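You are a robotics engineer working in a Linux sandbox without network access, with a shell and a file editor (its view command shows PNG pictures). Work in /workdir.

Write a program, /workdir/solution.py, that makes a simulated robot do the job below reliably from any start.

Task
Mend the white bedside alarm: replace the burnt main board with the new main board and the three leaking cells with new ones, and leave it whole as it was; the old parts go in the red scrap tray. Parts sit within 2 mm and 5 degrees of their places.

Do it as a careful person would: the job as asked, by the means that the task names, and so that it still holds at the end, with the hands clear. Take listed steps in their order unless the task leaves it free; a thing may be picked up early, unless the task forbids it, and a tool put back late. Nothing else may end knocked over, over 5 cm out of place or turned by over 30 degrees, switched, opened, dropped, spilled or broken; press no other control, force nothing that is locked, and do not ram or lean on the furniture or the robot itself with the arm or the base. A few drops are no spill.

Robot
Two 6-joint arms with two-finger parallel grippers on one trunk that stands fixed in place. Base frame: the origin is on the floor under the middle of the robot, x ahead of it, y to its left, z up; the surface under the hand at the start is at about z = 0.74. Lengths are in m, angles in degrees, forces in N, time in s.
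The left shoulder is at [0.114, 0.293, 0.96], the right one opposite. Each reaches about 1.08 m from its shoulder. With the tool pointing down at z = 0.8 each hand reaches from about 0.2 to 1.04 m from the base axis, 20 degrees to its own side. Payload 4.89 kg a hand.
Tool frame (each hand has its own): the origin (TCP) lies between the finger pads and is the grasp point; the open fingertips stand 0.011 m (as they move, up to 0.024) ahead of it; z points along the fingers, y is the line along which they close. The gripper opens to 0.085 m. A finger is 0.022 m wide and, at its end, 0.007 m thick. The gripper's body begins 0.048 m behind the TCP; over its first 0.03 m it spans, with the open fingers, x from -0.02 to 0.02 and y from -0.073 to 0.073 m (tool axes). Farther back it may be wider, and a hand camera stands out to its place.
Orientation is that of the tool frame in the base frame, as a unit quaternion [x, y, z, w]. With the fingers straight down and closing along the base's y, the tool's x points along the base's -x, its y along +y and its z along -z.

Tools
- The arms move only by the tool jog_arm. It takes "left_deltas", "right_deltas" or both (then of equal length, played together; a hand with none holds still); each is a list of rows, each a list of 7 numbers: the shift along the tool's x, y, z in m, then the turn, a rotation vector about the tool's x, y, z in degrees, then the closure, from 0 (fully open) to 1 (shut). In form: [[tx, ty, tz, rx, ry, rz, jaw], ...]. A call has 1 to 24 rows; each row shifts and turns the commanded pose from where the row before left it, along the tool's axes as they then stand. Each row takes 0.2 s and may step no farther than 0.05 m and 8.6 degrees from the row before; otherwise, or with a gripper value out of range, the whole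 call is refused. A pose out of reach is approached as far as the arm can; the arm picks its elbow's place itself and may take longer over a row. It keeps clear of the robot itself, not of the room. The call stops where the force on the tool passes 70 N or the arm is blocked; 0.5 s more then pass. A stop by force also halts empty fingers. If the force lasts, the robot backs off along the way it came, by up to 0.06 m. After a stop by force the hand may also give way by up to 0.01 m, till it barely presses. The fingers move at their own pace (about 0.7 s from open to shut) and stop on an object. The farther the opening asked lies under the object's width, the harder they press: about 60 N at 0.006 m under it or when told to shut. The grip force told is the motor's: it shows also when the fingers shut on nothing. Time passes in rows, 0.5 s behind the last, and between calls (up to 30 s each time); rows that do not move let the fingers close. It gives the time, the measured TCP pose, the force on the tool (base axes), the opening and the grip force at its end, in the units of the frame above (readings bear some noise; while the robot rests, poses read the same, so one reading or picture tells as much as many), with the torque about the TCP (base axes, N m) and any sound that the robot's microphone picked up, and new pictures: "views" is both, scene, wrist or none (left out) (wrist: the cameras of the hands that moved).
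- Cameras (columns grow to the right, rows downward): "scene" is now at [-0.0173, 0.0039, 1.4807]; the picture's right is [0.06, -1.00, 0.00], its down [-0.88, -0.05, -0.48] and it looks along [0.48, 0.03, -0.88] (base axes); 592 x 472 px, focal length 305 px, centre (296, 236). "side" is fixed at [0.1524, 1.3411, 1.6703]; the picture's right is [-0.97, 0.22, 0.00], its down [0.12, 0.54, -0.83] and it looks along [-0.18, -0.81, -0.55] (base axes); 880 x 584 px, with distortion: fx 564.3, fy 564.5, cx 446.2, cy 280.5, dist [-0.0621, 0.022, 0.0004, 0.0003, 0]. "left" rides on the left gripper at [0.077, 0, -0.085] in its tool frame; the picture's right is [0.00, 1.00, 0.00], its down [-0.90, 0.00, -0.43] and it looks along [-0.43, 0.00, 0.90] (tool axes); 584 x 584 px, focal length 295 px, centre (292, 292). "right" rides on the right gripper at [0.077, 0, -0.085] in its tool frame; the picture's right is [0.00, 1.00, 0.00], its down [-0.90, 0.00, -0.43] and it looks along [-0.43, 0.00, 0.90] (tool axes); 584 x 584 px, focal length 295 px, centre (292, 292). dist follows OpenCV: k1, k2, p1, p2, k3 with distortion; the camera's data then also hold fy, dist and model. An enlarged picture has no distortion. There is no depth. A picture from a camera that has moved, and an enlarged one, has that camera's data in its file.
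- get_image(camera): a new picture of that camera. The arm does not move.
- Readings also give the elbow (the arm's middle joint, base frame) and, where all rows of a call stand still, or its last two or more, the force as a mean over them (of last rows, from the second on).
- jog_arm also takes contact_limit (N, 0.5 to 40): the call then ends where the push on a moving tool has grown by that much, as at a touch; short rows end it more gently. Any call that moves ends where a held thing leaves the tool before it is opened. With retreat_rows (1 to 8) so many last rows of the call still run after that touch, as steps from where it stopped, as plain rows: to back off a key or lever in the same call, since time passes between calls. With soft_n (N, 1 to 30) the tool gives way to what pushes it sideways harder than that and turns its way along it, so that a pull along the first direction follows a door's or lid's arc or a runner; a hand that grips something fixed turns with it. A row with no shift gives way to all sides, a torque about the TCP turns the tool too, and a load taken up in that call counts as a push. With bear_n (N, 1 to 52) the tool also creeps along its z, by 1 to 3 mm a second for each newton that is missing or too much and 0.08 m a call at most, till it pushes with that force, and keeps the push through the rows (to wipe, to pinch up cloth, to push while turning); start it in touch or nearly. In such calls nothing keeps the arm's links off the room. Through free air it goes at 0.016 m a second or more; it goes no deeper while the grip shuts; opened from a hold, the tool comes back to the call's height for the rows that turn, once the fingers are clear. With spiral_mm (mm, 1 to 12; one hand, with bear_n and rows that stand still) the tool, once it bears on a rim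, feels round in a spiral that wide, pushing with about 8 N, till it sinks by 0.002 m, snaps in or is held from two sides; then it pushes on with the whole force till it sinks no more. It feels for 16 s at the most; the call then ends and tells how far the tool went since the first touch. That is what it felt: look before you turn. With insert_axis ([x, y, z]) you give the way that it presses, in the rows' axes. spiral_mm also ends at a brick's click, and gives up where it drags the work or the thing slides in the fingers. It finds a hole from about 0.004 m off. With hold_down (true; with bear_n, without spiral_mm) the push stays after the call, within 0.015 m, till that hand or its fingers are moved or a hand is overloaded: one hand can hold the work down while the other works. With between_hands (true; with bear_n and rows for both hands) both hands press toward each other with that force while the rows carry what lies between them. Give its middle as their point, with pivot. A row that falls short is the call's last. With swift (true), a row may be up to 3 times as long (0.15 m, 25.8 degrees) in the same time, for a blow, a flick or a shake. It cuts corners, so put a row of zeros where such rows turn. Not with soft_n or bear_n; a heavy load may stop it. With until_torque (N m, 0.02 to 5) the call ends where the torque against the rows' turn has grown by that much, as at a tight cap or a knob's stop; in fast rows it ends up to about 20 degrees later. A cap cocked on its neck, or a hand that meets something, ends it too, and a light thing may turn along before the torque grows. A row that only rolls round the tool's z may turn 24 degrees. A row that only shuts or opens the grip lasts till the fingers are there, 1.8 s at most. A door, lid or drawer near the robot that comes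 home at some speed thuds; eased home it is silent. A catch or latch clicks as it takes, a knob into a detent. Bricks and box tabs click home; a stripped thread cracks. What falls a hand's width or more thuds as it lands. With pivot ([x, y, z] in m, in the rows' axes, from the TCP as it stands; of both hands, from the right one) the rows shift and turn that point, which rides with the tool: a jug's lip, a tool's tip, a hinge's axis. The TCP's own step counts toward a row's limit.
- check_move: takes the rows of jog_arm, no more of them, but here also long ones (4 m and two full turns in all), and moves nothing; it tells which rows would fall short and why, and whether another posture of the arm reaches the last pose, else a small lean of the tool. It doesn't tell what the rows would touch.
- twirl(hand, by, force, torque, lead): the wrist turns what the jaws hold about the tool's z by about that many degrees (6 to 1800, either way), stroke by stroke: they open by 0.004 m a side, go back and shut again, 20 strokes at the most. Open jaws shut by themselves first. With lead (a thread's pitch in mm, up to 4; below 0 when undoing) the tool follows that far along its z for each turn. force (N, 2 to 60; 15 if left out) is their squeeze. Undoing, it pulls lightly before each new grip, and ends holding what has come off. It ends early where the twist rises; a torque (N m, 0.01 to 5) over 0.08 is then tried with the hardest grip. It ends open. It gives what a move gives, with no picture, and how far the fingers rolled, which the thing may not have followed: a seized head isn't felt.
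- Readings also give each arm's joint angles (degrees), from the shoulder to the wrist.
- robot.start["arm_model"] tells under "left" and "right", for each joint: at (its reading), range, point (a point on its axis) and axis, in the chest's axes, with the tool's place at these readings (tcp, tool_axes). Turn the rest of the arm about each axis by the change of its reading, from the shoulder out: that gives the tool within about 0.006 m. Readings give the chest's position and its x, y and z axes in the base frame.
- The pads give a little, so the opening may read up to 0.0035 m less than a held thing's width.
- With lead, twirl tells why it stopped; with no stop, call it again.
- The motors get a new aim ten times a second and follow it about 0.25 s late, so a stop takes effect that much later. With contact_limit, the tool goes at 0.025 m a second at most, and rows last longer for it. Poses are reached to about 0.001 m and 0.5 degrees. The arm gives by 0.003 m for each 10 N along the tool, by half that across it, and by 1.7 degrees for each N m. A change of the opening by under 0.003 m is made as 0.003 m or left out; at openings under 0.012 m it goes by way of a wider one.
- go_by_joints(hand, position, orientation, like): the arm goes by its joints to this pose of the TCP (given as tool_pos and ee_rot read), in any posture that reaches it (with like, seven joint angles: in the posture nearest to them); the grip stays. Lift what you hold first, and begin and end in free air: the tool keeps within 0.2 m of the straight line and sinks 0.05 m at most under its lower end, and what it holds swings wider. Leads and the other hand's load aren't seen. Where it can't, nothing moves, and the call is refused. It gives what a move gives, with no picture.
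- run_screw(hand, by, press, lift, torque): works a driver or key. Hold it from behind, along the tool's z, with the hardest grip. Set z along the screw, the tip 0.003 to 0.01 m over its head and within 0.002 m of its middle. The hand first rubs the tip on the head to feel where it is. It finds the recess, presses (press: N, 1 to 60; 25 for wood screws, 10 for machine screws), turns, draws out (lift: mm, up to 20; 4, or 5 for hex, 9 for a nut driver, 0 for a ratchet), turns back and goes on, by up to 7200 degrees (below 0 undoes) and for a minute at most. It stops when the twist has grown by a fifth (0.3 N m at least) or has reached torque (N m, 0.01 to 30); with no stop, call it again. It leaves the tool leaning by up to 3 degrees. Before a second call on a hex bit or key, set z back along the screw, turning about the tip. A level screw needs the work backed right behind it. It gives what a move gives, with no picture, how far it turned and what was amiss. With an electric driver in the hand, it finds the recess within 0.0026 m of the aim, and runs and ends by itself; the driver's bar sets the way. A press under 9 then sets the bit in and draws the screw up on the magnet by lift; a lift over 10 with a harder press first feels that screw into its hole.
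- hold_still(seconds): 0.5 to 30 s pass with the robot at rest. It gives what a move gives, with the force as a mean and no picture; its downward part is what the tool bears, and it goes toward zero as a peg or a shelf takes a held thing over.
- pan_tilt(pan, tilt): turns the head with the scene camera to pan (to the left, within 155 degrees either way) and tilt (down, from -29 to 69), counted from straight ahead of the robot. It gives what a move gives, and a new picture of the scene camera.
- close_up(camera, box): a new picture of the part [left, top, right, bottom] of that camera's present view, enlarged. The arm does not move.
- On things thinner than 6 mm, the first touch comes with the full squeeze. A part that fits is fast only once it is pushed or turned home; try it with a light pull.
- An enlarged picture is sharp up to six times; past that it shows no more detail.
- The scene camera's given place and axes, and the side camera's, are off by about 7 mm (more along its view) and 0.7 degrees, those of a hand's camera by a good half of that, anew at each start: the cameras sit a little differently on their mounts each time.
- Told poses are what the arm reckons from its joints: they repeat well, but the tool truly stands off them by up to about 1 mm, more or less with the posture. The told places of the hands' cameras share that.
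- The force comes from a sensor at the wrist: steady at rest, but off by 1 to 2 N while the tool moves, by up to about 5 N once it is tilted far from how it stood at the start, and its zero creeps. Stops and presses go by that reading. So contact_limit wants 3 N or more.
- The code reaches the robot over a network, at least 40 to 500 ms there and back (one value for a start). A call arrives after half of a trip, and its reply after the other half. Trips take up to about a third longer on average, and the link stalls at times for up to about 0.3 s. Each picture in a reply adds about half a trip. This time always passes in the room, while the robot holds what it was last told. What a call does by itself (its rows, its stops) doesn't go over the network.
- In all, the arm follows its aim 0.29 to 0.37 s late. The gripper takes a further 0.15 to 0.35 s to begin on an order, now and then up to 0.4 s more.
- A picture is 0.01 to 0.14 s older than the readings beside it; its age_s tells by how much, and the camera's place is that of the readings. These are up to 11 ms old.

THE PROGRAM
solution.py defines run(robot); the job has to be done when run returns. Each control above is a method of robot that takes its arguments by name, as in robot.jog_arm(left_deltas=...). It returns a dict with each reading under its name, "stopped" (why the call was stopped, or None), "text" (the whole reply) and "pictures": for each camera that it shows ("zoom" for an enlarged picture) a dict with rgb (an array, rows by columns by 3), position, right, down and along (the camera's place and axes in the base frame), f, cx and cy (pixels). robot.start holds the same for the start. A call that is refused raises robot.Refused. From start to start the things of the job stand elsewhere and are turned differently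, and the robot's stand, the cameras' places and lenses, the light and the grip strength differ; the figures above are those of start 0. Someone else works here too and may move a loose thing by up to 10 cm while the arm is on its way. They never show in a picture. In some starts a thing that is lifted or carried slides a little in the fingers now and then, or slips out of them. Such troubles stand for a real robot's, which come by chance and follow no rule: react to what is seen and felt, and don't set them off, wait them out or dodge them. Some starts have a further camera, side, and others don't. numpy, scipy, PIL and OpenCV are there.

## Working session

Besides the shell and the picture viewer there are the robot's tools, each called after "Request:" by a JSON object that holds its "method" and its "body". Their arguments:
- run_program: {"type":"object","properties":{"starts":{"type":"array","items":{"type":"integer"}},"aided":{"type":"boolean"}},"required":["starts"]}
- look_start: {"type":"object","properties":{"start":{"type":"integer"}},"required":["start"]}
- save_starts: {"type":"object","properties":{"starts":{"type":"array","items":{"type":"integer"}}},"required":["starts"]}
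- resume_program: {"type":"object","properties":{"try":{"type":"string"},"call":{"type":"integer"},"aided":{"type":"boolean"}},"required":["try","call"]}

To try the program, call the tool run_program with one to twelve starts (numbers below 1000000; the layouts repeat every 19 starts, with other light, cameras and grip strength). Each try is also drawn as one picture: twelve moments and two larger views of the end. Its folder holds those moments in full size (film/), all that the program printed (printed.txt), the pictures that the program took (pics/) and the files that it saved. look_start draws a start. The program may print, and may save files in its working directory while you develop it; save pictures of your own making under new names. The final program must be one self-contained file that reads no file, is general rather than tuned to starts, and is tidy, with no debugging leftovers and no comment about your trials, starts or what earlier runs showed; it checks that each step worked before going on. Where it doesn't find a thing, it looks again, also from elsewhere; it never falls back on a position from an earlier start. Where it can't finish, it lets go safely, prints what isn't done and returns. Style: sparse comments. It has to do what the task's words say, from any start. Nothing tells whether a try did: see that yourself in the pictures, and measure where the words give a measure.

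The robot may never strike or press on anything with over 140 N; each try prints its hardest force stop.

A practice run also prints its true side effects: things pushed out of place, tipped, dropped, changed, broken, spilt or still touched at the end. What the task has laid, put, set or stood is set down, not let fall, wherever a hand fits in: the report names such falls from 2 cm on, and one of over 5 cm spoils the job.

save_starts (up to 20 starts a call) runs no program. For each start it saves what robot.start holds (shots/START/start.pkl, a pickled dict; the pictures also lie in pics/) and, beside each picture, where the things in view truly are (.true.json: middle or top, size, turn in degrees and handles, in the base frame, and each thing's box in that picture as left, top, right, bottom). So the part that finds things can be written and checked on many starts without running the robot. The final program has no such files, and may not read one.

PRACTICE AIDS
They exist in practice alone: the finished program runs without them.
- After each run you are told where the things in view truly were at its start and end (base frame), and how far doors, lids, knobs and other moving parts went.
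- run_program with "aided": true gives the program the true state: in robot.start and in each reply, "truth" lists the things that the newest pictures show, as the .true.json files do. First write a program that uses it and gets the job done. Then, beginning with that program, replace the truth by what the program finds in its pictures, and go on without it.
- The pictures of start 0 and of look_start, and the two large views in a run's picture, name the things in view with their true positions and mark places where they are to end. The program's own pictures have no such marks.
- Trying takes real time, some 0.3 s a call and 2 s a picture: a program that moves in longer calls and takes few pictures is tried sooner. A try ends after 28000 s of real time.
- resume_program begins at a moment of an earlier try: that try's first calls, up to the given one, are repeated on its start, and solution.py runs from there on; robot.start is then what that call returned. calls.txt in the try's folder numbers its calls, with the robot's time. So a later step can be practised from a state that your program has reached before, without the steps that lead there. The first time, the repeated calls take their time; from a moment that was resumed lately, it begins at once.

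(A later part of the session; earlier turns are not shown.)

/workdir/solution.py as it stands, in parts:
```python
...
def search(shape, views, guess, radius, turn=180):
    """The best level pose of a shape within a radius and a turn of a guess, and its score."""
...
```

View /workdir/pics/a.png

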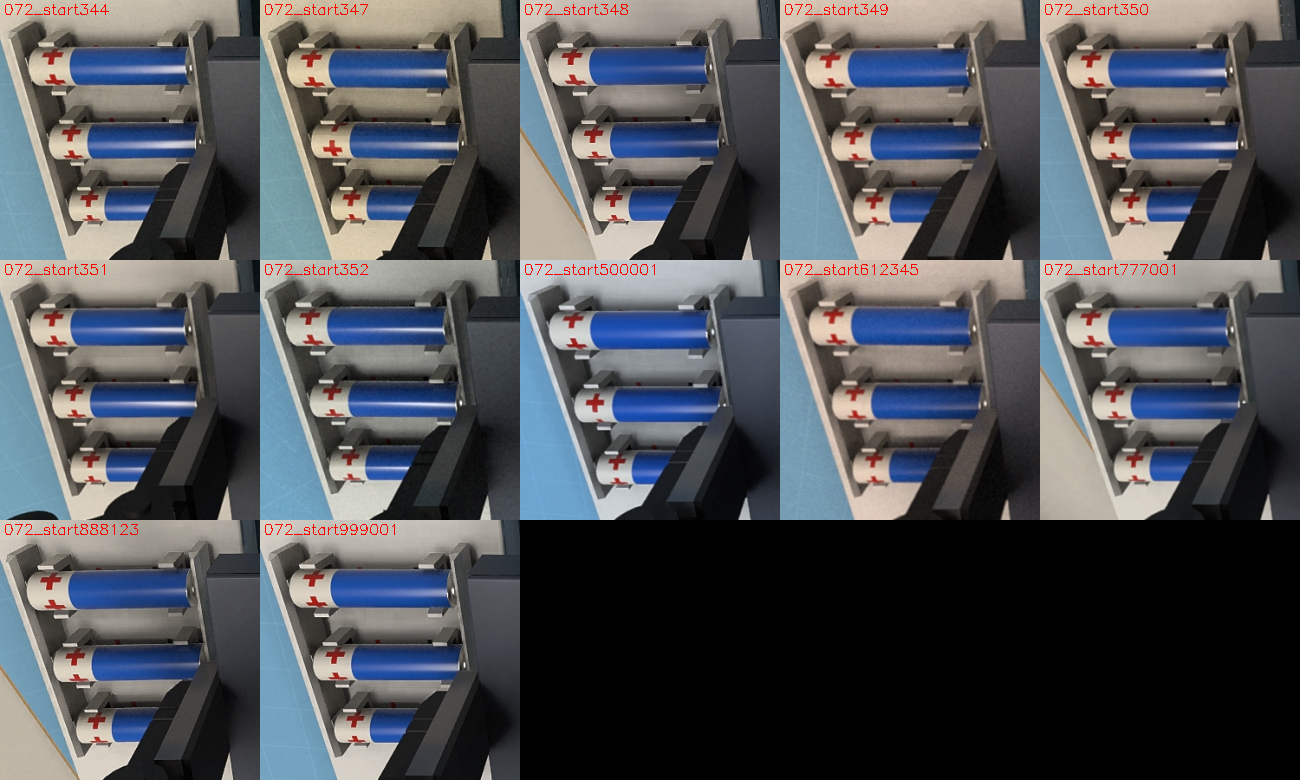

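View /workdir/pics/b.png

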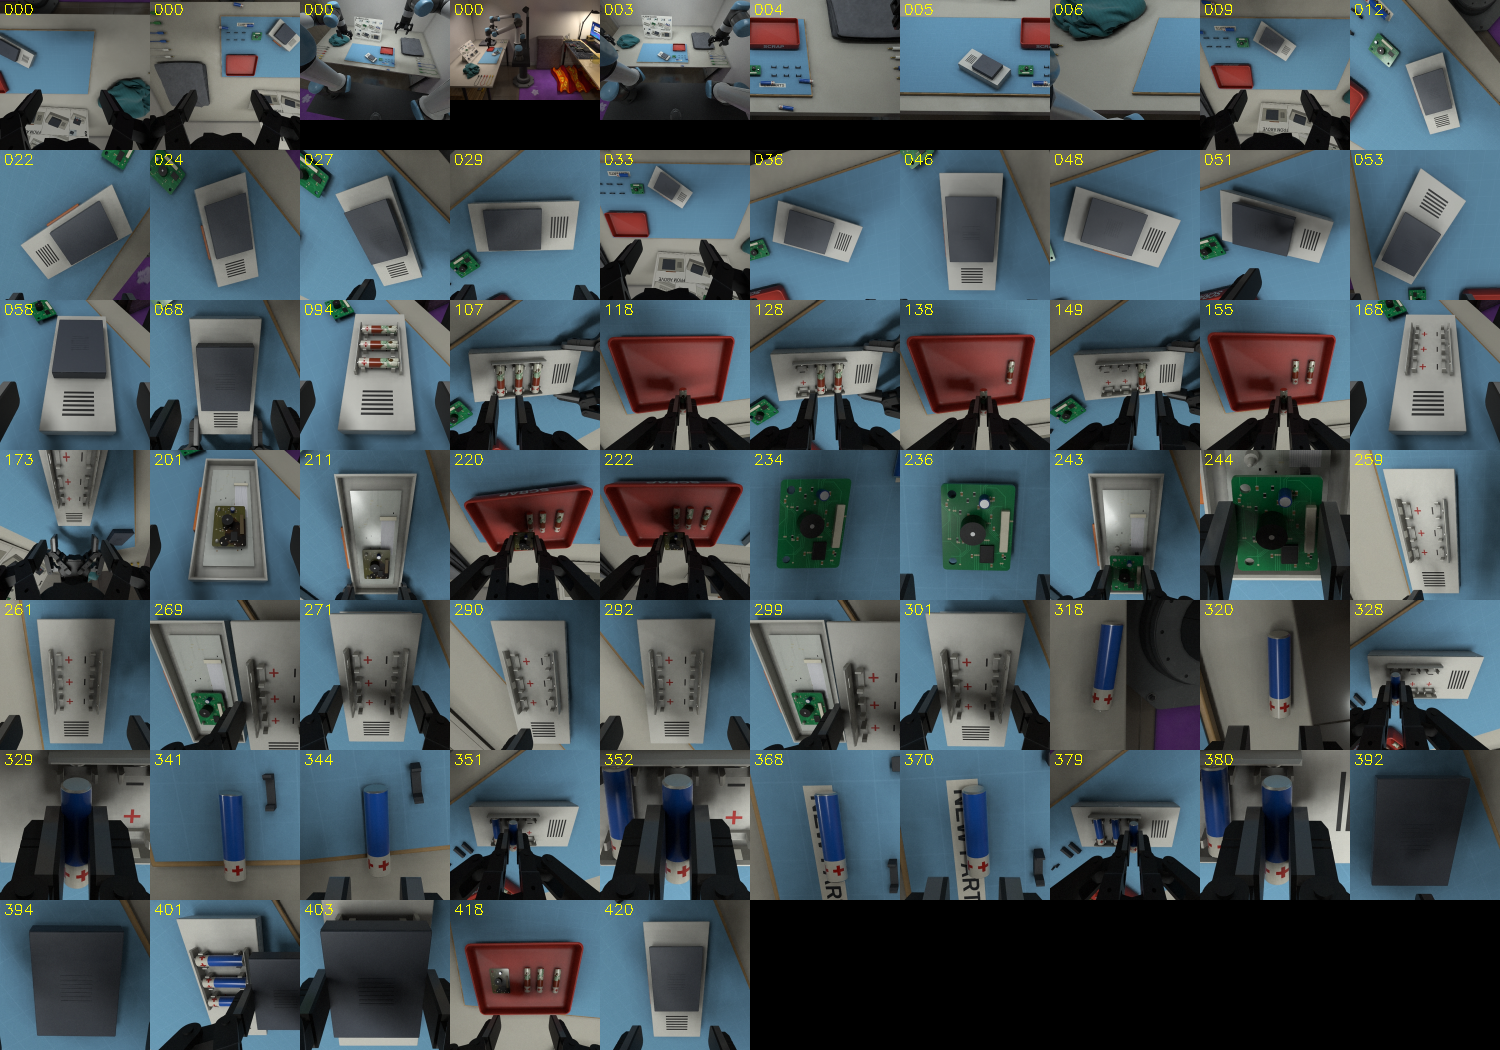

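View /workdir/runs/072_start352/film.png

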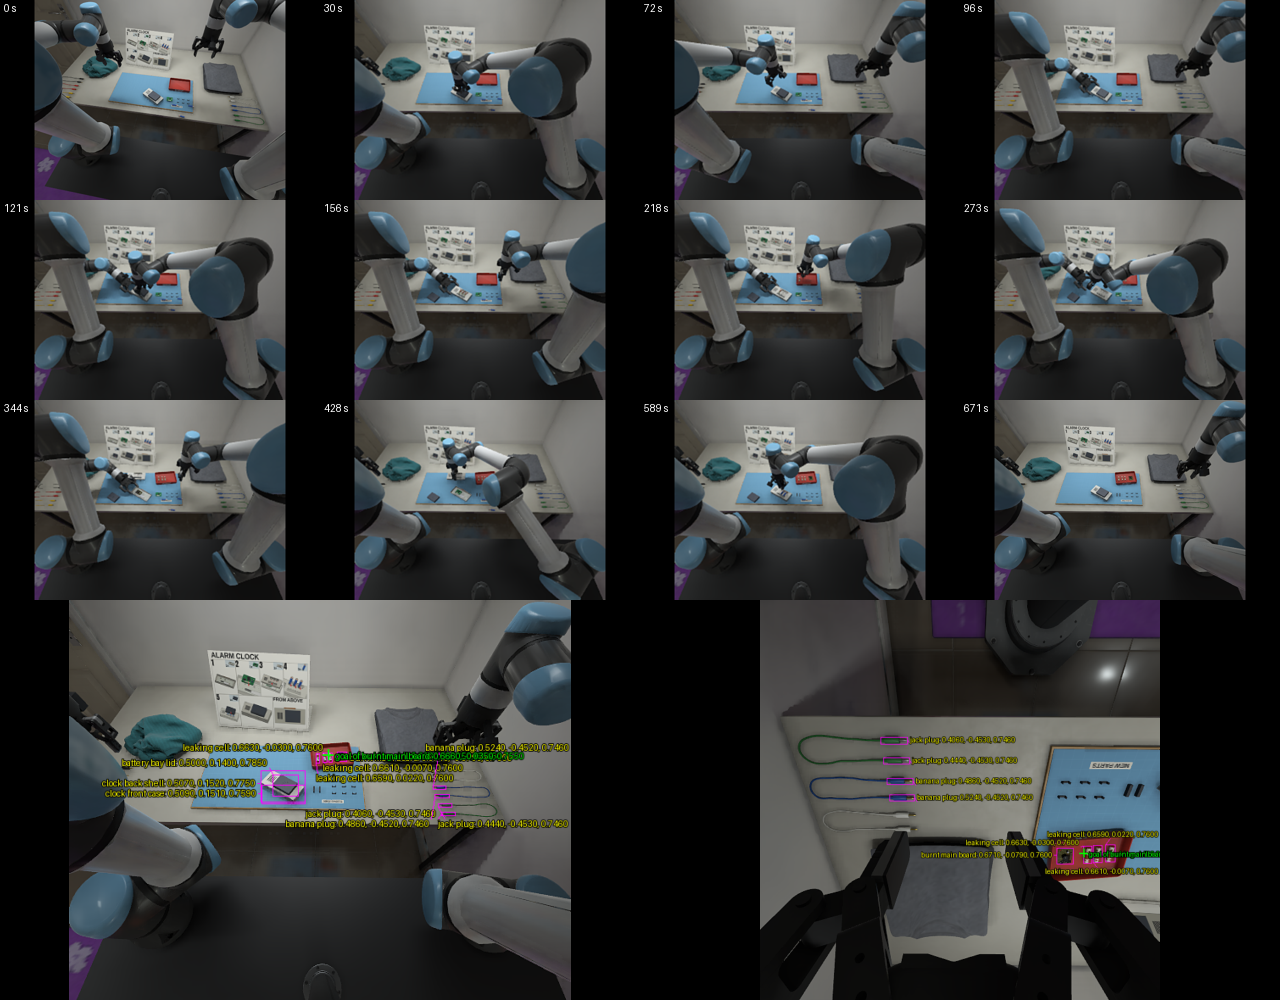

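```bash
cd /workdir && ls runs/072_start352/film; grep -n close_up runs/072_start352/calls.txt | sed -n 14,32p; sed -n 135,195p runs/072_start352/calls.txt | tr '\n' ';'; echo; cat dev/build.py
```

```text
00_0s.png
01_30s.png
02_72s.png
03_96s.png
04_121s.png
05_156s.png
06_218s.png
07_273s.png
08_344s.png
09_428s.png
10_589s.png
11_671s.png
46:46 90.3 s close_up
54:54 105.9 s close_up
74:74 149.7 s close_up
85:85 169.2 s close_up
94:94 185.3 s close_up
103:103 200.3 s close_up
112:112 216.5 s close_up
121:121 230.7 s close_up
127:127 242.6 s close_up
138:138 266.3 s close_up
142:142 273.0 s close_up
167:167 331.1 s close_up
176:176 347.1 s close_up
184:184 362.7 s close_up
186:186 364.6 s close_up
197:197 387.1 s close_up
199:199 388.9 s close_up
206:206 401.0 s close_up
207:207 401.9 s close_up
135 259.2 s jog_arm;136 262.1 s jog_arm;137 266.2 s jog_arm;138 266.3 s close_up;139 268.3 s jog_arm;140 270.0 s jog_arm;141 272.9 s jog_arm;142 273.0 s close_up;143 275.0 s jog_arm;144 278.9 s jog_arm;145 280.5 s jog_arm;146 282.2 s jog_arm;147 284.7 s jog_arm;148 286.2 s jog_arm;149 287.9 s jog_arm;150 290.7 s jog_arm;151 293.0 s jog_arm;152 294.7 s jog_arm;153 296.0 s jog_arm;154 298.0 s jog_arm;155 301.5 s jog_arm;156 302.8 s jog_arm;157 308.1 s jog_arm;158 310.7 s jog_arm;159 312.2 s jog_arm;160 316.5 s jog_arm;161 319.1 s jog_arm;162 320.4 s jog_arm;163 322.2 s jog_arm;164 323.5 s jog_arm;165 326.9 s jog_arm;166 331.0 s jog_arm;167 331.1 s close_up;168 333.2 s jog_arm;169 337.1 s jog_arm;170 338.5 s jog_arm;171 340.0 s jog_arm;172 341.3 s jog_arm;173 342.6 s jog_arm;174 344.1 s jog_arm;175 347.0 s jog_arm;176 347.1 s close_up;177 352.3 s jog_arm;178 353.6 s jog_arm;179 354.9 s jog_arm;180 356.2 s jog_arm;181 358.4 s jog_arm;182 359.9 s jog_arm;183 362.6 s jog_arm;184 362.7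 s close_up;185 364.5 s jog_arm;186 364.6 s close_up;187 366.7 s jog_arm;188 369.3 s jog_arm;189 371.3 s jog_arm;190 373.2 s jog_arm;191 374.6 s jog_arm;192 375.9 s jog_arm;193 377.8 s jog_arm;194 381.9 s jog_arm;195 383.5 s jog_arm;
import sys
s=''.join(open('/workdir/src/'+f).read() for f in ('a_vision.py','b_robot.py','c_job.py'))
for f in sys.argv[1:]: s+= f+'\n' if '=' in f else open('/workdir/dev/'+f+'.py').read()
open('/workdir/solution.py','w').write(s); compile(s,'solution.py','exec'); print(len(s.splitlines()),'lines')
```

```bash
cd /workdir && python3 - <<'E'
import cv2,numpy as np
d='runs/072_start352/film/'
ims=[cv2.imread(d+f) for f in ('05_156s.png','07_273s.png','08_344s.png','09_428s.png')]
print(ims[0].shape)
h,w=ims[0].shape[:2]
out=[cv2.resize(i[int(.2*h):int(.6*h),int(.2*w):int(.75*w)],None,fx=2.3,fy=2.3,interpolation=cv2.INTER_CUBIC) for i in ims]
cv2.imwrite('pics/a.png',np.vstack([np.hstack(out[:2]),np.hstack(out[2:])]))
E
ls dev/*.py | tr '\n' ' '; cat dev/hook.py
```

```text
(400, 640, 3)
dev/all.py dev/base.py dev/bay.py dev/build.py dev/cast.py dev/cast2.py dev/ck.py dev/d14.py dev/e1.py dev/e10.py dev/e11.py dev/e2.py dev/e3.py dev/e4.py dev/e5.py dev/e6.py dev/e7.py dev/e8.py dev/e9.py dev/ed.py dev/gaps.py dev/h1.py dev/hook.py dev/kin.py dev/last.py dev/lib.py dev/mont.py dev/pre269.py dev/pre308.py dev/pre316.py dev/pre_drag.py dev/pre_miss.py dev/pre_shift.py dev/pv.py dev/solution_v10.py dev/solution_v11.py dev/solution_v12.py dev/solution_v8.py dev/sum.py dev/t.py dev/t1.py dev/t10.py dev/t11.py dev/t12.py dev/t13.py dev/t14.py dev/t15.py dev/t16.py dev/t17.py dev/t18.py dev/t19.py dev/t2.py dev/t20.py dev/t21.py dev/t22.py dev/t23.py dev/t24.py dev/t25.py dev/t26.py dev/t3.py dev/t4.py dev/t5.py dev/t6.py dev/t7.py dev/t8.py dev/t9.py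 dev/vt.py dev/x1.py dev/x10.py dev/x11.py dev/x12.py dev/x13.py dev/x14.py dev/x2.py dev/x3.py dev/x4.py dev/x5.py dev/x6.py dev/x7.py dev/x8.py dev/x9.py dev/zfree.py 

# ---- DEV HOOK (not part of the final program)
import time as _time, pickle as _pickle
_L = {'link': None, 'truth': [], 'depth': 0, 'n': 0}
_LOG = open('log.txt', 'w')
def _p(T): return '(%.4f %.4f %.4f y%.1f p%.1f)' % (*T[:3, 3], heading(T), -np.degrees(np.arcsin(np.clip(T[2, 0], -1, 1))))
def _log(*a):
    k = _L['link']; print('%4d %6.1f' % (_L['n'], k.last['t'] if k else 0), ' ' * _L['depth'], *a, file=_LOG, flush=True)
def _name(shape): return next((k for k, v in globals().items() if v is shape), 'shape')
_call = Link.call
def _c(self, tool, **a):
    _L['link'] = self; _L['n'] += 1; r = _call(self, tool, **a)
    if r.get('truth'): _L['truth'] = r['truth']
    h = [x for x in r['text'].splitlines() if 'heard' in x]
    if h or r.get('stopped'): _log('!', h or '', (r.get('stopped') or '').replace('the force on the tool changed by as much as was asked', 'TOUCH').split('; the commanded')[0][:150])
    return r
Link.call = _c
def _near(P):
    ts = [t for t in _L['truth'] if any(k in t['name'] for k in ('cell', 'clock', 'main', 'lid', 'red scrap'))]
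    if not ts: return ''
    t = min(ts, key=lambda t: norm(np.array(t.get('centre') or t['top']) - P[:3, 3] - [0, 0, .005]))
    return '~ %s %s %s %s' % (t['name'], t.get('centre') or t['top'], t.get('yaw'), t.get('tilt'))
_search, _fit = search, fit
def search(shape, views, guess, radius, turn=180):
    r = _search(shape, views, guess, radius, turn); _log('search', _name(shape), 'r', radius, _p(r[0]), '%.2f' % r[1]); return r
_fits = []
def fit(shape, views, pose, *a, **k):
    r = _fit(shape, views, pose, *a, **k); _fits.append((shape, r)); return r
def _flush():
    if _fits:
        s, r = max(_fits, key=lambda f: f[1][1]); _log('fit', _name(s), _p(r[0]), '%.2f/%.2f' % (r[1], _fits[-1][1][1]), _near(r[0])); _fits.clear()
def _wrap(cls, name, after=None, enter=True):
    f = getattr(cls, name)
    def g(self, *a, **k):
        _flush()
        if enter: _log('>', name, *[x.name if hasattr(x, 'name') else x for x in a if hasattr(x, 'name') or isinstance(x, (str, int))])
        _L['depth'] += 1
        try: r = f(self, *a, **k)
        except Trouble as e: _log('EXC', name, e); raise
        finally: _flush(); _L['depth'] -= 1
        if after: _log('=', name, after(self, r, *a))
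        return r
    setattr(cls, name, g)
def _h(h): return '%s %s F%s w%.4f' % (h.name, _p(h.pose), h.reading('force'), h.width)
for _n in ('survey', 'find', 'pick_up', 'pull_out', 'try_pull', 'put_in', 'dropped', 'finish', 'hold_clock', 'part_shell', 'press_on_top', 'look_again', 'move_clock'): _wrap(Repair, _n)
_wrap(Repair, 'spot', lambda s, r, h, p, *a: '%s %s %s' % (h.name, p.name, r is not None), False)
_wrap(Repair, 'measure_loose', lambda s, r, h, p, *a: _p(p.pose) + (' SEAT' if r is not None else ''), False)
_wrap(Repair, 'calibrate', lambda s, r, h: 'floor %.4f bias %.4f mount %s %s clock %s' % (s.floor, h.bias, (h.mount[:3, 3] * 1e3).round(2), Rotation.from_matrix(h.mount[:3, :3]).as_rotvec(degrees=True).round(2), _p(s.clock.pose)))
_fif = fit_in_fingers
def fit_in_fingers(shape, view, pose):
    _flush(); r = _fif(shape, view, pose); _fits.clear(); _log('held sunk %.1f %.2f' % (r[0] * 1e3, r[1]), 'at', _p(pose), _near(pose)); return r
_wrap(Repair, 'sunk_in_fingers', lambda s, r: 'SLID' if r > SLIDE else 'no', False)
_wrap(Repair, 'comes_free', lambda s, r, h, z: '%s %.1f' % (r, norm(h.force - z)), False)
_wrap(Repair, 'balance_colours', lambda s, r, h: '%s %s' % (h.name, h.cast.round(2)), False)
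_wrap(Repair, 'held_squarely', lambda s, r: '%s %s' % (r, _mm(inv(s.right.part.grips[0].pose) @ inv(s.right.held))), False)
def _mm(T): return '[%.1f %.1f %.1f y%.1f]' % (*T[:3, 3] * 1e3, heading(T))
_wrap(Repair, 'press_home', lambda s, r, g, *a: '%s off %s' % (r, ((s.right.pose - g)[:3, 3] * 1e3).round(1)), False)
_wrap(Repair, 'free_place', lambda s, r, *a: _p(r), False)
_wrap(Repair, 'transfer')
_wrap(Hand, 'settle', lambda s, r, g: 'off %s %.2f' % (((s.pose - g)[:3, 3] * 1e3).round(1), apart(s.pose, g)[1]), False)
_wrap(Hand, 'lower', lambda s, r, g, *a: 'gap %.1f side %s %s' % (r * 1e3, ((s.pose - g)[:2, 3] * 1e3).round(1), _h(s)), False)
_wrap(Hand, 'squeeze', lambda s, r, w: '%s %s' % (r, _h(s)), False)
_wrap(Hand, 'shift', lambda s, r, u: '%.1f z%.4f F%s' % (u * 1e3, s.pose[2, 3], s.reading('force')), False)

class _Pk(_pickle.Pickler):
    def persistent_id(self, o):
        if o is _L['link'].robot: return 'robot'
        if isinstance(o, (type, Shape, Cylinder, Grip)) or (isinstance(o, list) and o and isinstance(o[0], Grip)):
            return next((k for k, v in globals().items() if v is o and not k.startswith('_')), None)
def _load(f, robot):
    u = _pickle.Unpickler(open(f, 'rb')); u.persistent_load = lambda k: robot if k == 'robot' else globals()[k]; return u.load()
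_VIEWS = []
_photo = Hand.photo
def _ph(self, points=None):
    v = _photo(self, points)
    _VIEWS.append((_L['n'], self.name, v.pose, v.blinds[:], self.pose, self.held if self.part else None, _L['truth'])); return v
Hand.photo = _ph
RESUME = None
def run(robot):
    if RESUME:
        repair, k0, _L['n'] = _load(RESUME, robot); _L['link'] = repair.link; repair.link.last = robot.start
    if RESUME:
        for p in repair.parts: p.__dict__.setdefault('shunned', [])
        for h in (repair.left, repair.right): h.__dict__.setdefault('cast', np.array(globals().get('CAST', (0, 0))))
    else: repair, k0 = Repair(robot), 0
    globals().get('PRE', lambda r: 0)(repair)
    steps = repair.steps()
    k, setbacks = k0, 0
    try:
        while k < len(steps) and setbacks < 4 and k <= globals().get('LAST', 99):
            if _L['link'] and not setbacks:
                with open('ck%02d.pkl' % k, 'wb') as f: _Pk(f).dump((repair, k, _L['n']))
            try: _log('STEP', k, steps[k][0]); setbacks and repair.look_again(); steps[k][1](); k += 1; setbacks = 0
            except Trouble as trouble:
                print(f'Could not {steps[k][0]}: {trouble}.'); setbacks += 1; repair.withdraw()
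    finally: _pickle.dump(_VIEWS, open('views.pkl', 'wb'))
    repair.withdraw(); print('mended' if k == len(steps) else 'NOT DONE')
    print('calls', _L['n'], 't', repair.link.last['t'])
_wrap(Repair, 'pull', lambda s, r: '%s %s | %s' % (r, _h(s.left), _h(s.right)))
_wrap(Repair, 'pull_apart', lambda s, r, *a: '%s %s | %s' % (r, _h(s.left), _h(s.right)))
_wrap(Repair, 'solids_around', lambda s, r, h, c: (np.save('holders%03d.npy' % _L['n'], apply(inv(levelled(c.pose)), r)), '%d %s' % (len(r), [int(g.intrusion(apply(inv(levelled(c.pose)), r))) for g in CELL_GRIPS]))[1], False)
_wrap(Repair, 'take', lambda s, r, h, p, pose, g, *a: '%s grip %s' % (r, p.grips.index(g) if g in p.grips else '-'), False)
```

View /workdir/pics/a.png

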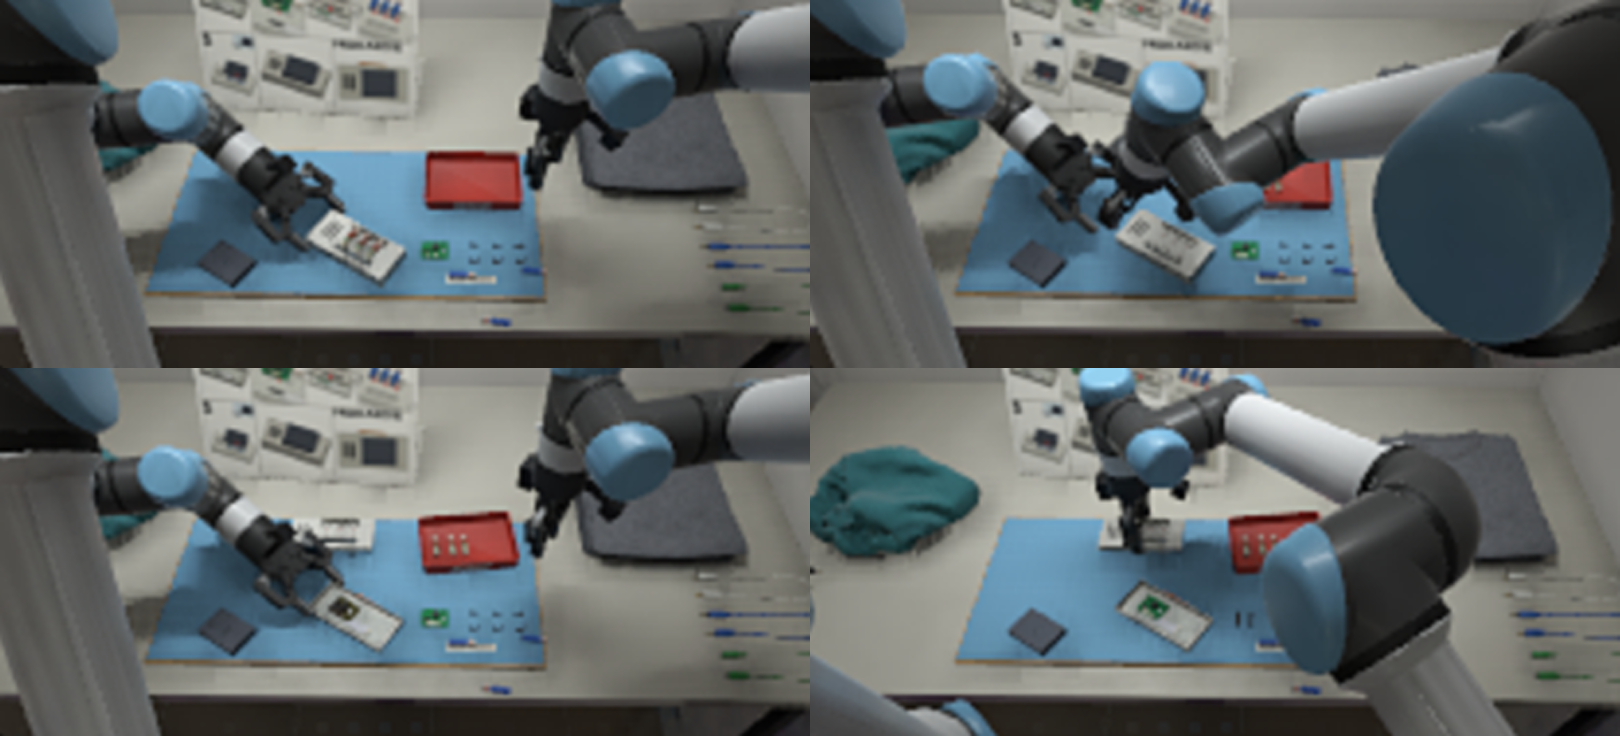

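```bash
cd /workdir
cat > dev/probe.py <<'E'
def run(robot):
    s = robot.start
    print('t', s['t'], 'right', s['right_tool_pos'], s['right_ee_rot'], s['right_gripper_width'], 'left', s['left_tool_pos'])
    r = robot.get_image(camera='scene')
    for reply in (r, robot.get_image(camera='right'), robot.get_image(camera='side')):
        for t in reply.get('truth', []):
            if 'shell' in t['name'] or 'red scrap' in t['name']:
                print({k: v for k, v in t.items() if k != 'box'})
E
cp dev/probe.py solution.py
```

```text
(no output)
```

Request:
{"method": "resume_program", "body": {"try": "072_start352", "call": 159, "aided": true}}

```text
start 352: the program ran to its end; ended at 313 s after 3 calls; force stops 0; side effects: ck back is still touched; picture: runs/073_start352/film.png
truly, at the start (base frame, m): clock front case middle [0.503, 0.149, 0.759], turned -122.0 degrees; new main board middle [0.501, 0.022, 0.764], turned -90.0 degrees; clock back shell middle [0.501, 0.15, 0.775], turned -122.0 degrees; new cell middle [0.377, -0.075, 0.745], turned -9.0 degrees; new cell middle [0.456, -0.023, 0.756], turned 179.0 degrees; new cell middle [0.464, -0.141, 0.756], turned 175.0 degrees; battery bay lid middle [0.494, 0.138, 0.785], turned -122.0 degrees; red scrap tray top [0.651, -0.043, 0.755], turned -90.0 degrees; scrap tray middle [0.651, -0.043, 0.764], turned -90.0 degrees; project board middle [0.577, 0.162, 0.75], turned -90.0 degrees; teal t-shirt middle [0.744, 0.687, 0.776], its own corners (two of the hem, then the upper outer ends) [[0.689, 0.642, 0.741], [0.726, 0.758, 0.741], [0.667, 0.687, 0.744], [0.768, 0.607, 0.741]], the middle of its top edge [0.703, 0.607, 0.762], 14% lying open
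truly, at the end (base frame, m): clock front case middle [0.506, 0.152, 0.759], turned -122.0 degrees; new main board middle [0.501, 0.022, 0.764], turned -90.0 degrees; clock back shell middle [0.663, 0.159, 0.799], turned -116.0 degrees; new cell middle [0.377, -0.075, 0.745], turned -9.0 degrees; new cell middle [0.456, -0.022, 0.756], turned 179.0 degrees; new cell middle [0.464, -0.141, 0.756], turned 175.0 degrees; battery bay lid middle [0.471, 0.357, 0.758], turned -122.0 degrees; burnt main board middle [0.516, 0.171, 0.767], turned -122.0 degrees; leaking cell middle [0.663, -0.03, 0.76], turned -84.0 degrees; leaking cell middle [0.661, -0.007, 0.76], turned -83.0 degrees; leaking cell middle [0.659, 0.022, 0.76], turned -85.0 degrees; red scrap tray top [0.665, -0.035, 0.755], turned -83.0 degrees; project board middle [0.577, 0.162, 0.75], turned -90.0 degrees; scrap tray middle [0.665, -0.035, 0.764], turned -83.0 degrees; leaflet middle [0.943, 0.269, 0.873], turned -94.0 degrees; banana plug middle [0.406, 0.798, 0.746], turned -180.0 degrees
t 312.2 right [0.6873, 0.2103, 0.8127] [-0.518, 0.83, 0.111, 0.175] 0.0699 left [0.4207, 0.5797, 1.0504]
{'name': 'clock back shell', 'centre': [0.663, 0.159, 0.799], 'size': [0.15, 0.07, 0.028], 'yaw': -116.0, 'tilt': 2, 'foot_top_z': [0.782, 0.816]}
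{'name': 'red scrap tray', 'top': [0.665, -0.035, 0.755], 'size': [0.16, 0.11], 'yaw': -83.0}
{'name': 'clock back shell', 'centre': [0.663, 0.159, 0.799], 'size': [0.15, 0.07, 0.028], 'yaw': -116.0, 'tilt': 2, 'foot_top_z': [0.782, 0.816]}
{'name': 'red scrap tray', 'top': [0.665, -0.035, 0.755], 'size': [0.16, 0.11], 'yaw': -83.0}
{'name': 'clock back shell', 'centre': [0.663, 0.159, 0.799], 'size': [0.15, 0.07, 0.028], 'yaw': -116.0, 'tilt': 2, 'foot_top_z': [0.781, 0.816]}
{'name': 'red scrap tray', 'top': [0.665, -0.035, 0.755], 'size': [0.16, 0.11], 'yaw': -83.0}
```

Request:
{"method": "resume_program", "body": {"try": "072_start352", "call": 157, "aided": true}}

```text
start 352: the program ran to its end; ended at 309 s after 3 calls; force stops 0; side effects: ck back is still touched; picture: runs/074_start352/film.png
truly, at the start (base frame, m): clock front case middle [0.503, 0.149, 0.759], turned -122.0 degrees; new main board middle [0.501, 0.022, 0.764], turned -90.0 degrees; clock back shell middle [0.501, 0.15, 0.775], turned -122.0 degrees; new cell middle [0.377, -0.075, 0.745], turned -9.0 degrees; new cell middle [0.456, -0.023, 0.756], turned 179.0 degrees; new cell middle [0.464, -0.141, 0.756], turned 175.0 degrees; battery bay lid middle [0.494, 0.138, 0.785], turned -122.0 degrees; red scrap tray top [0.651, -0.043, 0.755], turned -90.0 degrees; scrap tray middle [0.651, -0.043, 0.764], turned -90.0 degrees; project board middle [0.577, 0.162, 0.75], turned -90.0 degrees; teal t-shirt middle [0.744, 0.687, 0.776], its own corners (two of the hem, then the upper outer ends) [[0.689, 0.642, 0.741], [0.726, 0.758, 0.741], [0.667, 0.687, 0.744], [0.768, 0.607, 0.741]], the middle of its top edge [0.703, 0.607, 0.762], 14% lying open
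truly, at the end (base frame, m): clock front case middle [0.506, 0.152, 0.759], turned -122.0 degrees; new main board middle [0.501, 0.022, 0.764], turned -90.0 degrees; clock back shell middle [0.662, 0.159, 0.797], turned -116.0 degrees; new cell middle [0.377, -0.075, 0.745], turned -9.0 degrees; new cell middle [0.456, -0.022, 0.756], turned 179.0 degrees; new cell middle [0.464, -0.141, 0.756], turned 175.0 degrees; battery bay lid middle [0.471, 0.357, 0.758], turned -122.0 degrees; burnt main board middle [0.516, 0.171, 0.767], turned -122.0 degrees; leaking cell middle [0.663, -0.03, 0.76], turned -84.0 degrees; leaking cell middle [0.661, -0.007, 0.76], turned -83.0 degrees; leaking cell middle [0.659, 0.022, 0.76], turned -85.0 degrees; red scrap tray top [0.665, -0.035, 0.755], turned -83.0 degrees; project board middle [0.577, 0.162, 0.75], turned -90.0 degrees; scrap tray middle [0.665, -0.035, 0.764], turned -83.0 degrees; leaflet middle [0.943, 0.269, 0.873], turned -94.0 degrees; banana plug middle [0.406, 0.798, 0.746], turned -180.0 degrees
t 308.1 right [0.6861, 0.2101, 0.8127] [-0.519, 0.829, 0.109, 0.177] 0.0699 left [0.4207, 0.5798, 1.0504]
{'name': 'clock back shell', 'centre': [0.662, 0.159, 0.797], 'size': [0.15, 0.07, 0.028], 'yaw': -116.0, 'tilt': 4, 'foot_top_z': [0.777, 0.816]}
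{'name': 'red scrap tray', 'top': [0.665, -0.035, 0.755], 'size': [0.16, 0.11], 'yaw': -83.0}
{'name': 'clock back shell', 'centre': [0.662, 0.159, 0.797], 'size': [0.15, 0.07, 0.028], 'yaw': -116.0, 'tilt': 4, 'foot_top_z': [0.777, 0.816]}
{'name': 'red scrap tray', 'top': [0.665, -0.035, 0.755], 'size': [0.16, 0.11], 'yaw': -83.0}
{'name': 'clock back shell', 'centre': [0.662, 0.159, 0.797], 'size': [0.15, 0.07, 0.028], 'yaw': -116.0, 'tilt': 4, 'foot_top_z': [0.777, 0.816]}
{'name': 'red scrap tray', 'top': [0.665, -0.035, 0.755], 'size': [0.16, 0.11], 'yaw': -83.0}
```

```bash
cd /workdir && wc -l solution.py dev/solution_v12.py && cmp solution.py dev/probe.py && echo "probe in place"; cat src/a_vision.py src/b_robot.py src/c_job.py | cmp - dev/solution_v12.py && echo "src == v12"; ls -d runs/07*| tail -4
```

```text
    8 solution.py
 1732 dev/solution_v12.py
 1740 total
probe in place
src == v12
runs/072_start888123
runs/072_start999001
runs/073_start352
runs/074_start352
```

Request:
{"method": "resume_program", "body": {"try": "072_start352", "call": 156, "aided": true}}

```text
start 352: the program ran to its end; ended at 303 s after 3 calls; force stops 0; side effects: ck back is still touched; picture: runs/075_start352/film.png
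truly, at the start (base frame, m): clock front case middle [0.503, 0.149, 0.759], turned -122.0 degrees; new main board middle [0.501, 0.022, 0.764], turned -90.0 degrees; clock back shell middle [0.501, 0.15, 0.775], turned -122.0 degrees; new cell middle [0.377, -0.075, 0.745], turned -9.0 degrees; new cell middle [0.456, -0.023, 0.756], turned 179.0 degrees; new cell middle [0.464, -0.141, 0.756], turned 175.0 degrees; battery bay lid middle [0.494, 0.138, 0.785], turned -122.0 degrees; red scrap tray top [0.651, -0.043, 0.755], turned -90.0 degrees; scrap tray middle [0.651, -0.043, 0.764], turned -90.0 degrees; project board middle [0.577, 0.162, 0.75], turned -90.0 degrees; teal t-shirt middle [0.744, 0.687, 0.776], its own corners (two of the hem, then the upper outer ends) [[0.689, 0.642, 0.741], [0.726, 0.758, 0.741], [0.667, 0.687, 0.744], [0.768, 0.607, 0.741]], the middle of its top edge [0.703, 0.607, 0.762], 14% lying open
truly, at the end (base frame, m): clock front case middle [0.506, 0.152, 0.759], turned -122.0 degrees; new main board middle [0.501, 0.022, 0.764], turned -90.0 degrees; clock back shell middle [0.574, -0.147, 0.795], turned -122.0 degrees; new cell middle [0.377, -0.075, 0.745], turned -9.0 degrees; new cell middle [0.456, -0.022, 0.756], turned 179.0 degrees; new cell middle [0.464, -0.141, 0.756], turned 175.0 degrees; battery bay lid middle [0.471, 0.357, 0.758], turned -122.0 degrees; burnt main board middle [0.516, 0.171, 0.767], turned -122.0 degrees; leaking cell middle [0.649, -0.036, 0.76], turned -90.0 degrees; leaking cell middle [0.65, -0.013, 0.76], turned -90.0 degrees; leaking cell middle [0.652, 0.016, 0.76], turned -92.0 degrees; red scrap tray top [0.651, -0.043, 0.755], turned -90.0 degrees; scrap tray middle [0.651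, -0.043, 0.764], turned -90.0 degrees; project board middle [0.577, 0.162, 0.75], turned -90.0 degrees; folded grey t-shirt middle [0.814, -0.391, 0.769], turned -89.0 degrees; folded grey t-shirt middle [0.831, -0.386, 0.749], turned -91.0 degrees
t 302.8 right [0.6038, -0.0989, 0.8113] [-0.477, 0.855, 0.101, 0.18] 0.0699 left [0.4204, 0.5801, 1.0503]
{'name': 'clock back shell', 'centre': [0.574, -0.147, 0.795], 'size': [0.15, 0.07, 0.028], 'yaw': -122.0, 'tilt': 4, 'foot_top_z': [0.776, 0.815]}
{'name': 'red scrap tray', 'top': [0.651, -0.043, 0.755], 'size': [0.16, 0.11], 'yaw': -90.0}
{'name': 'clock back shell', 'centre': [0.574, -0.147, 0.795], 'size': [0.15, 0.07, 0.028], 'yaw': -122.0, 'tilt': 4, 'foot_top_z': [0.776, 0.815]}
{'name': 'red scrap tray', 'top': [0.651, -0.043, 0.755], 'size': [0.16, 0.11], 'yaw': -90.0}
{'name': 'clock back shell', 'centre': [0.574, -0.147, 0.795], 'size': [0.15, 0.07, 0.028], 'yaw': -122.0, 'tilt': 4, 'foot_top_z': [0.776, 0.815]}
{'name': 'red scrap tray', 'top': [0.651, -0.043, 0.755], 'size': [0.16, 0.11], 'yaw': -90.0}
```

```bash
cd /workdir && cp dev/solution_v12.py solution.py
python3 - <<'E'
import glob,re
rows=[]
for f in sorted(glob.glob('runs/0[4-7]*/log.txt')):
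    L=open(f).read().splitlines()
    for i,l in enumerate(L):
        if 'pull_apart True' in l:
            for m in L[i:i+40]:
                if '> transfer' in m and 'back shell' in m:
                    j=L.index(m,i)
                    g=[x for x in L[j:j+12] if '= lower' in x or 'pick_up' in x]
                    if g and '= lower' in g[0]:
                        rows.append((float(re.search(r'gap ([\d.]+)',g[0]).group(1)),f.split('/')[1]))
                    break
            break
print(len(rows)); print(sorted(rows))
E
f=$(ls runs/066_start316/log.txt); n=$(grep -n "pull_apart True" $f | head -1 | cut -d: -f1); sed -n "$((n-12)),$((n+12))p" $f | cut -c1-220
```

```text
55
[(12.1, '042_start39'), (12.2, '042_start40'), (12.2, '042_start47'), (12.2, '044_start50'), (12.2, '049_start112'), (12.2, '054_start127'), (12.3, '044_start48'), (12.3, '044_start51'), (12.3, '049_start110'), (12.3, '049_start118'), (12.3, '053_start140'), (12.3, '054_start132'), (12.3, '054_start133'), (12.4, '040_start35'), (12.4, '042_start38'), (12.4, '042_start42'), (12.4, '042_start44'), (12.4, '044_start53'), (12.4, '044_start55'), (12.4, '049_start111'), (12.4, '049_start114'), (12.4, '049_start117'), (12.4, '053_start126'), (12.4, '054_start123'), (12.4, '054_start135'), (12.4, '067_start316'), (12.5, '042_start41'), (12.5, '044_start52'), (12.5, '046_start107'), (12.5, '053_start155'), (12.5, '054_start122'), (12.5, '054_start128'), (12.5, '066_start308'), (12.6, '042_start45'), (12.6, '049_start121'), (12.6, '053_start124'), (12.6, '054_start125'), (12.6, '054_start134'), (12.6, '054_start138'), (12.7, '044_start49'), (12.7, '044_start54'), (12.7, '044_start56'), (12.7, '049_start113'), (12.7, '049_start115'), (12.7, '053_start129'), (12.7, '053_start131'), (12.7, '053_start137'),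 (12.7, '054_start130'), (12.7, '066_start309'), (12.8, '053_start136'), (14.2, '066_start316'), (15.2, '042_start43'), (17.1, '049_start116'), (18.9, '042_start46'), (19.3, '058_start269')]
 140  306.2    search OPEN_BAY r 0.015 (0.3889 0.1732 0.7507 y-131.6 p0.0) 0.50
 140  306.2    fit OPEN_BAY (0.3883 0.1729 0.7507 y-132.0 p-0.0) 1.00/0.57 ~ clock front case [0.39, 0.171, 0.759] -132.0 0
 140  306.2   = spot right clock True
 142  313.0    = lower gap 0.0 side [0.4 0.3] right (0.4258 0.2143 0.7849 y-132.4 p23.8) F[0.0, 0.7, 0.7] w0.0851
 142  313.0    = settle off [ 0.4  0.3 -0.3] 0.41
 143  314.7    = squeeze True right (0.4258 0.2142 0.7853 y-132.4 p24.0) F[0.0, 0.2, 1.4] w0.0701
 143  314.7   = take True grip -
 143  314.7   > pull_apart
 145  319.5    = lower gap 0.0 side [0.3 0.4] left (0.4455 0.2382 0.7757 y-131.3 p-55.3) F[-1.5, -0.3, 0.4] w0.0851
 145  319.5    = settle off [ 0.3  0.4 -0.4] 0.38
 146  321.2    = squeeze True left (0.4463 0.2379 0.7760 y-131.8 p-55.3) F[1.2, -0.2, 0.8] w0.0701
 147  323.2    ! ['heard: pop'] 
 147  323.2   = pull_apart True left (0.4449 0.2374 0.7758 y-131.8 p-54.8) F[-1.9, 0.0, -0.2] w0.0701 | right (0.4261 0.2143 0.8335 y-132.2 p24.0) F[-0.1, 0.1, -0.6] w0.0701
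 150  331.1   = lower gap 0.0 side [ 0.  -0.3] left (0.4412 0.2329 0.7710 y-131.8 p-9.8) F[-0.6, -1.6, 1.2] w0.0701
 153  338.4  > transfer right back shell
 153  338.4   = free_place (0.3544 0.3650 0.7507 y-180.0 p0.0)
 155  347.8   = lower gap 14.2 side [ 0.5 -0.1] right (0.4107 0.3645 0.7775 y179.7 p23.9) F[1.3, 1.5, 0.5] w0.0701
 158  353.0  STEP 6 scrap the burnt board
 158  353.0  > pull_out burnt board
 158  353.0   > try_pull burnt board
 158  353.0    > hold_clock
 161  361.6      search CASE r 0.015 (0.3859 0.1729 0.7507 y-131.2 p0.0) 0.86
 161  361.6      fit CASE (0.3858 0.1731 0.7506 y-131.6 p-0.0) 1.00/0.83 ~ clock front case [0.388, 0.171, 0.759] -132.0 0
 161  361.6     = spot left clock True
 163  368.5     = lower gap 0.0 side [0.2 0. ] left (0.4306 0.2234 0.7737 y-131.5 p-60.4) F[-1.6, -0.4, 0.8] w0.0851
```

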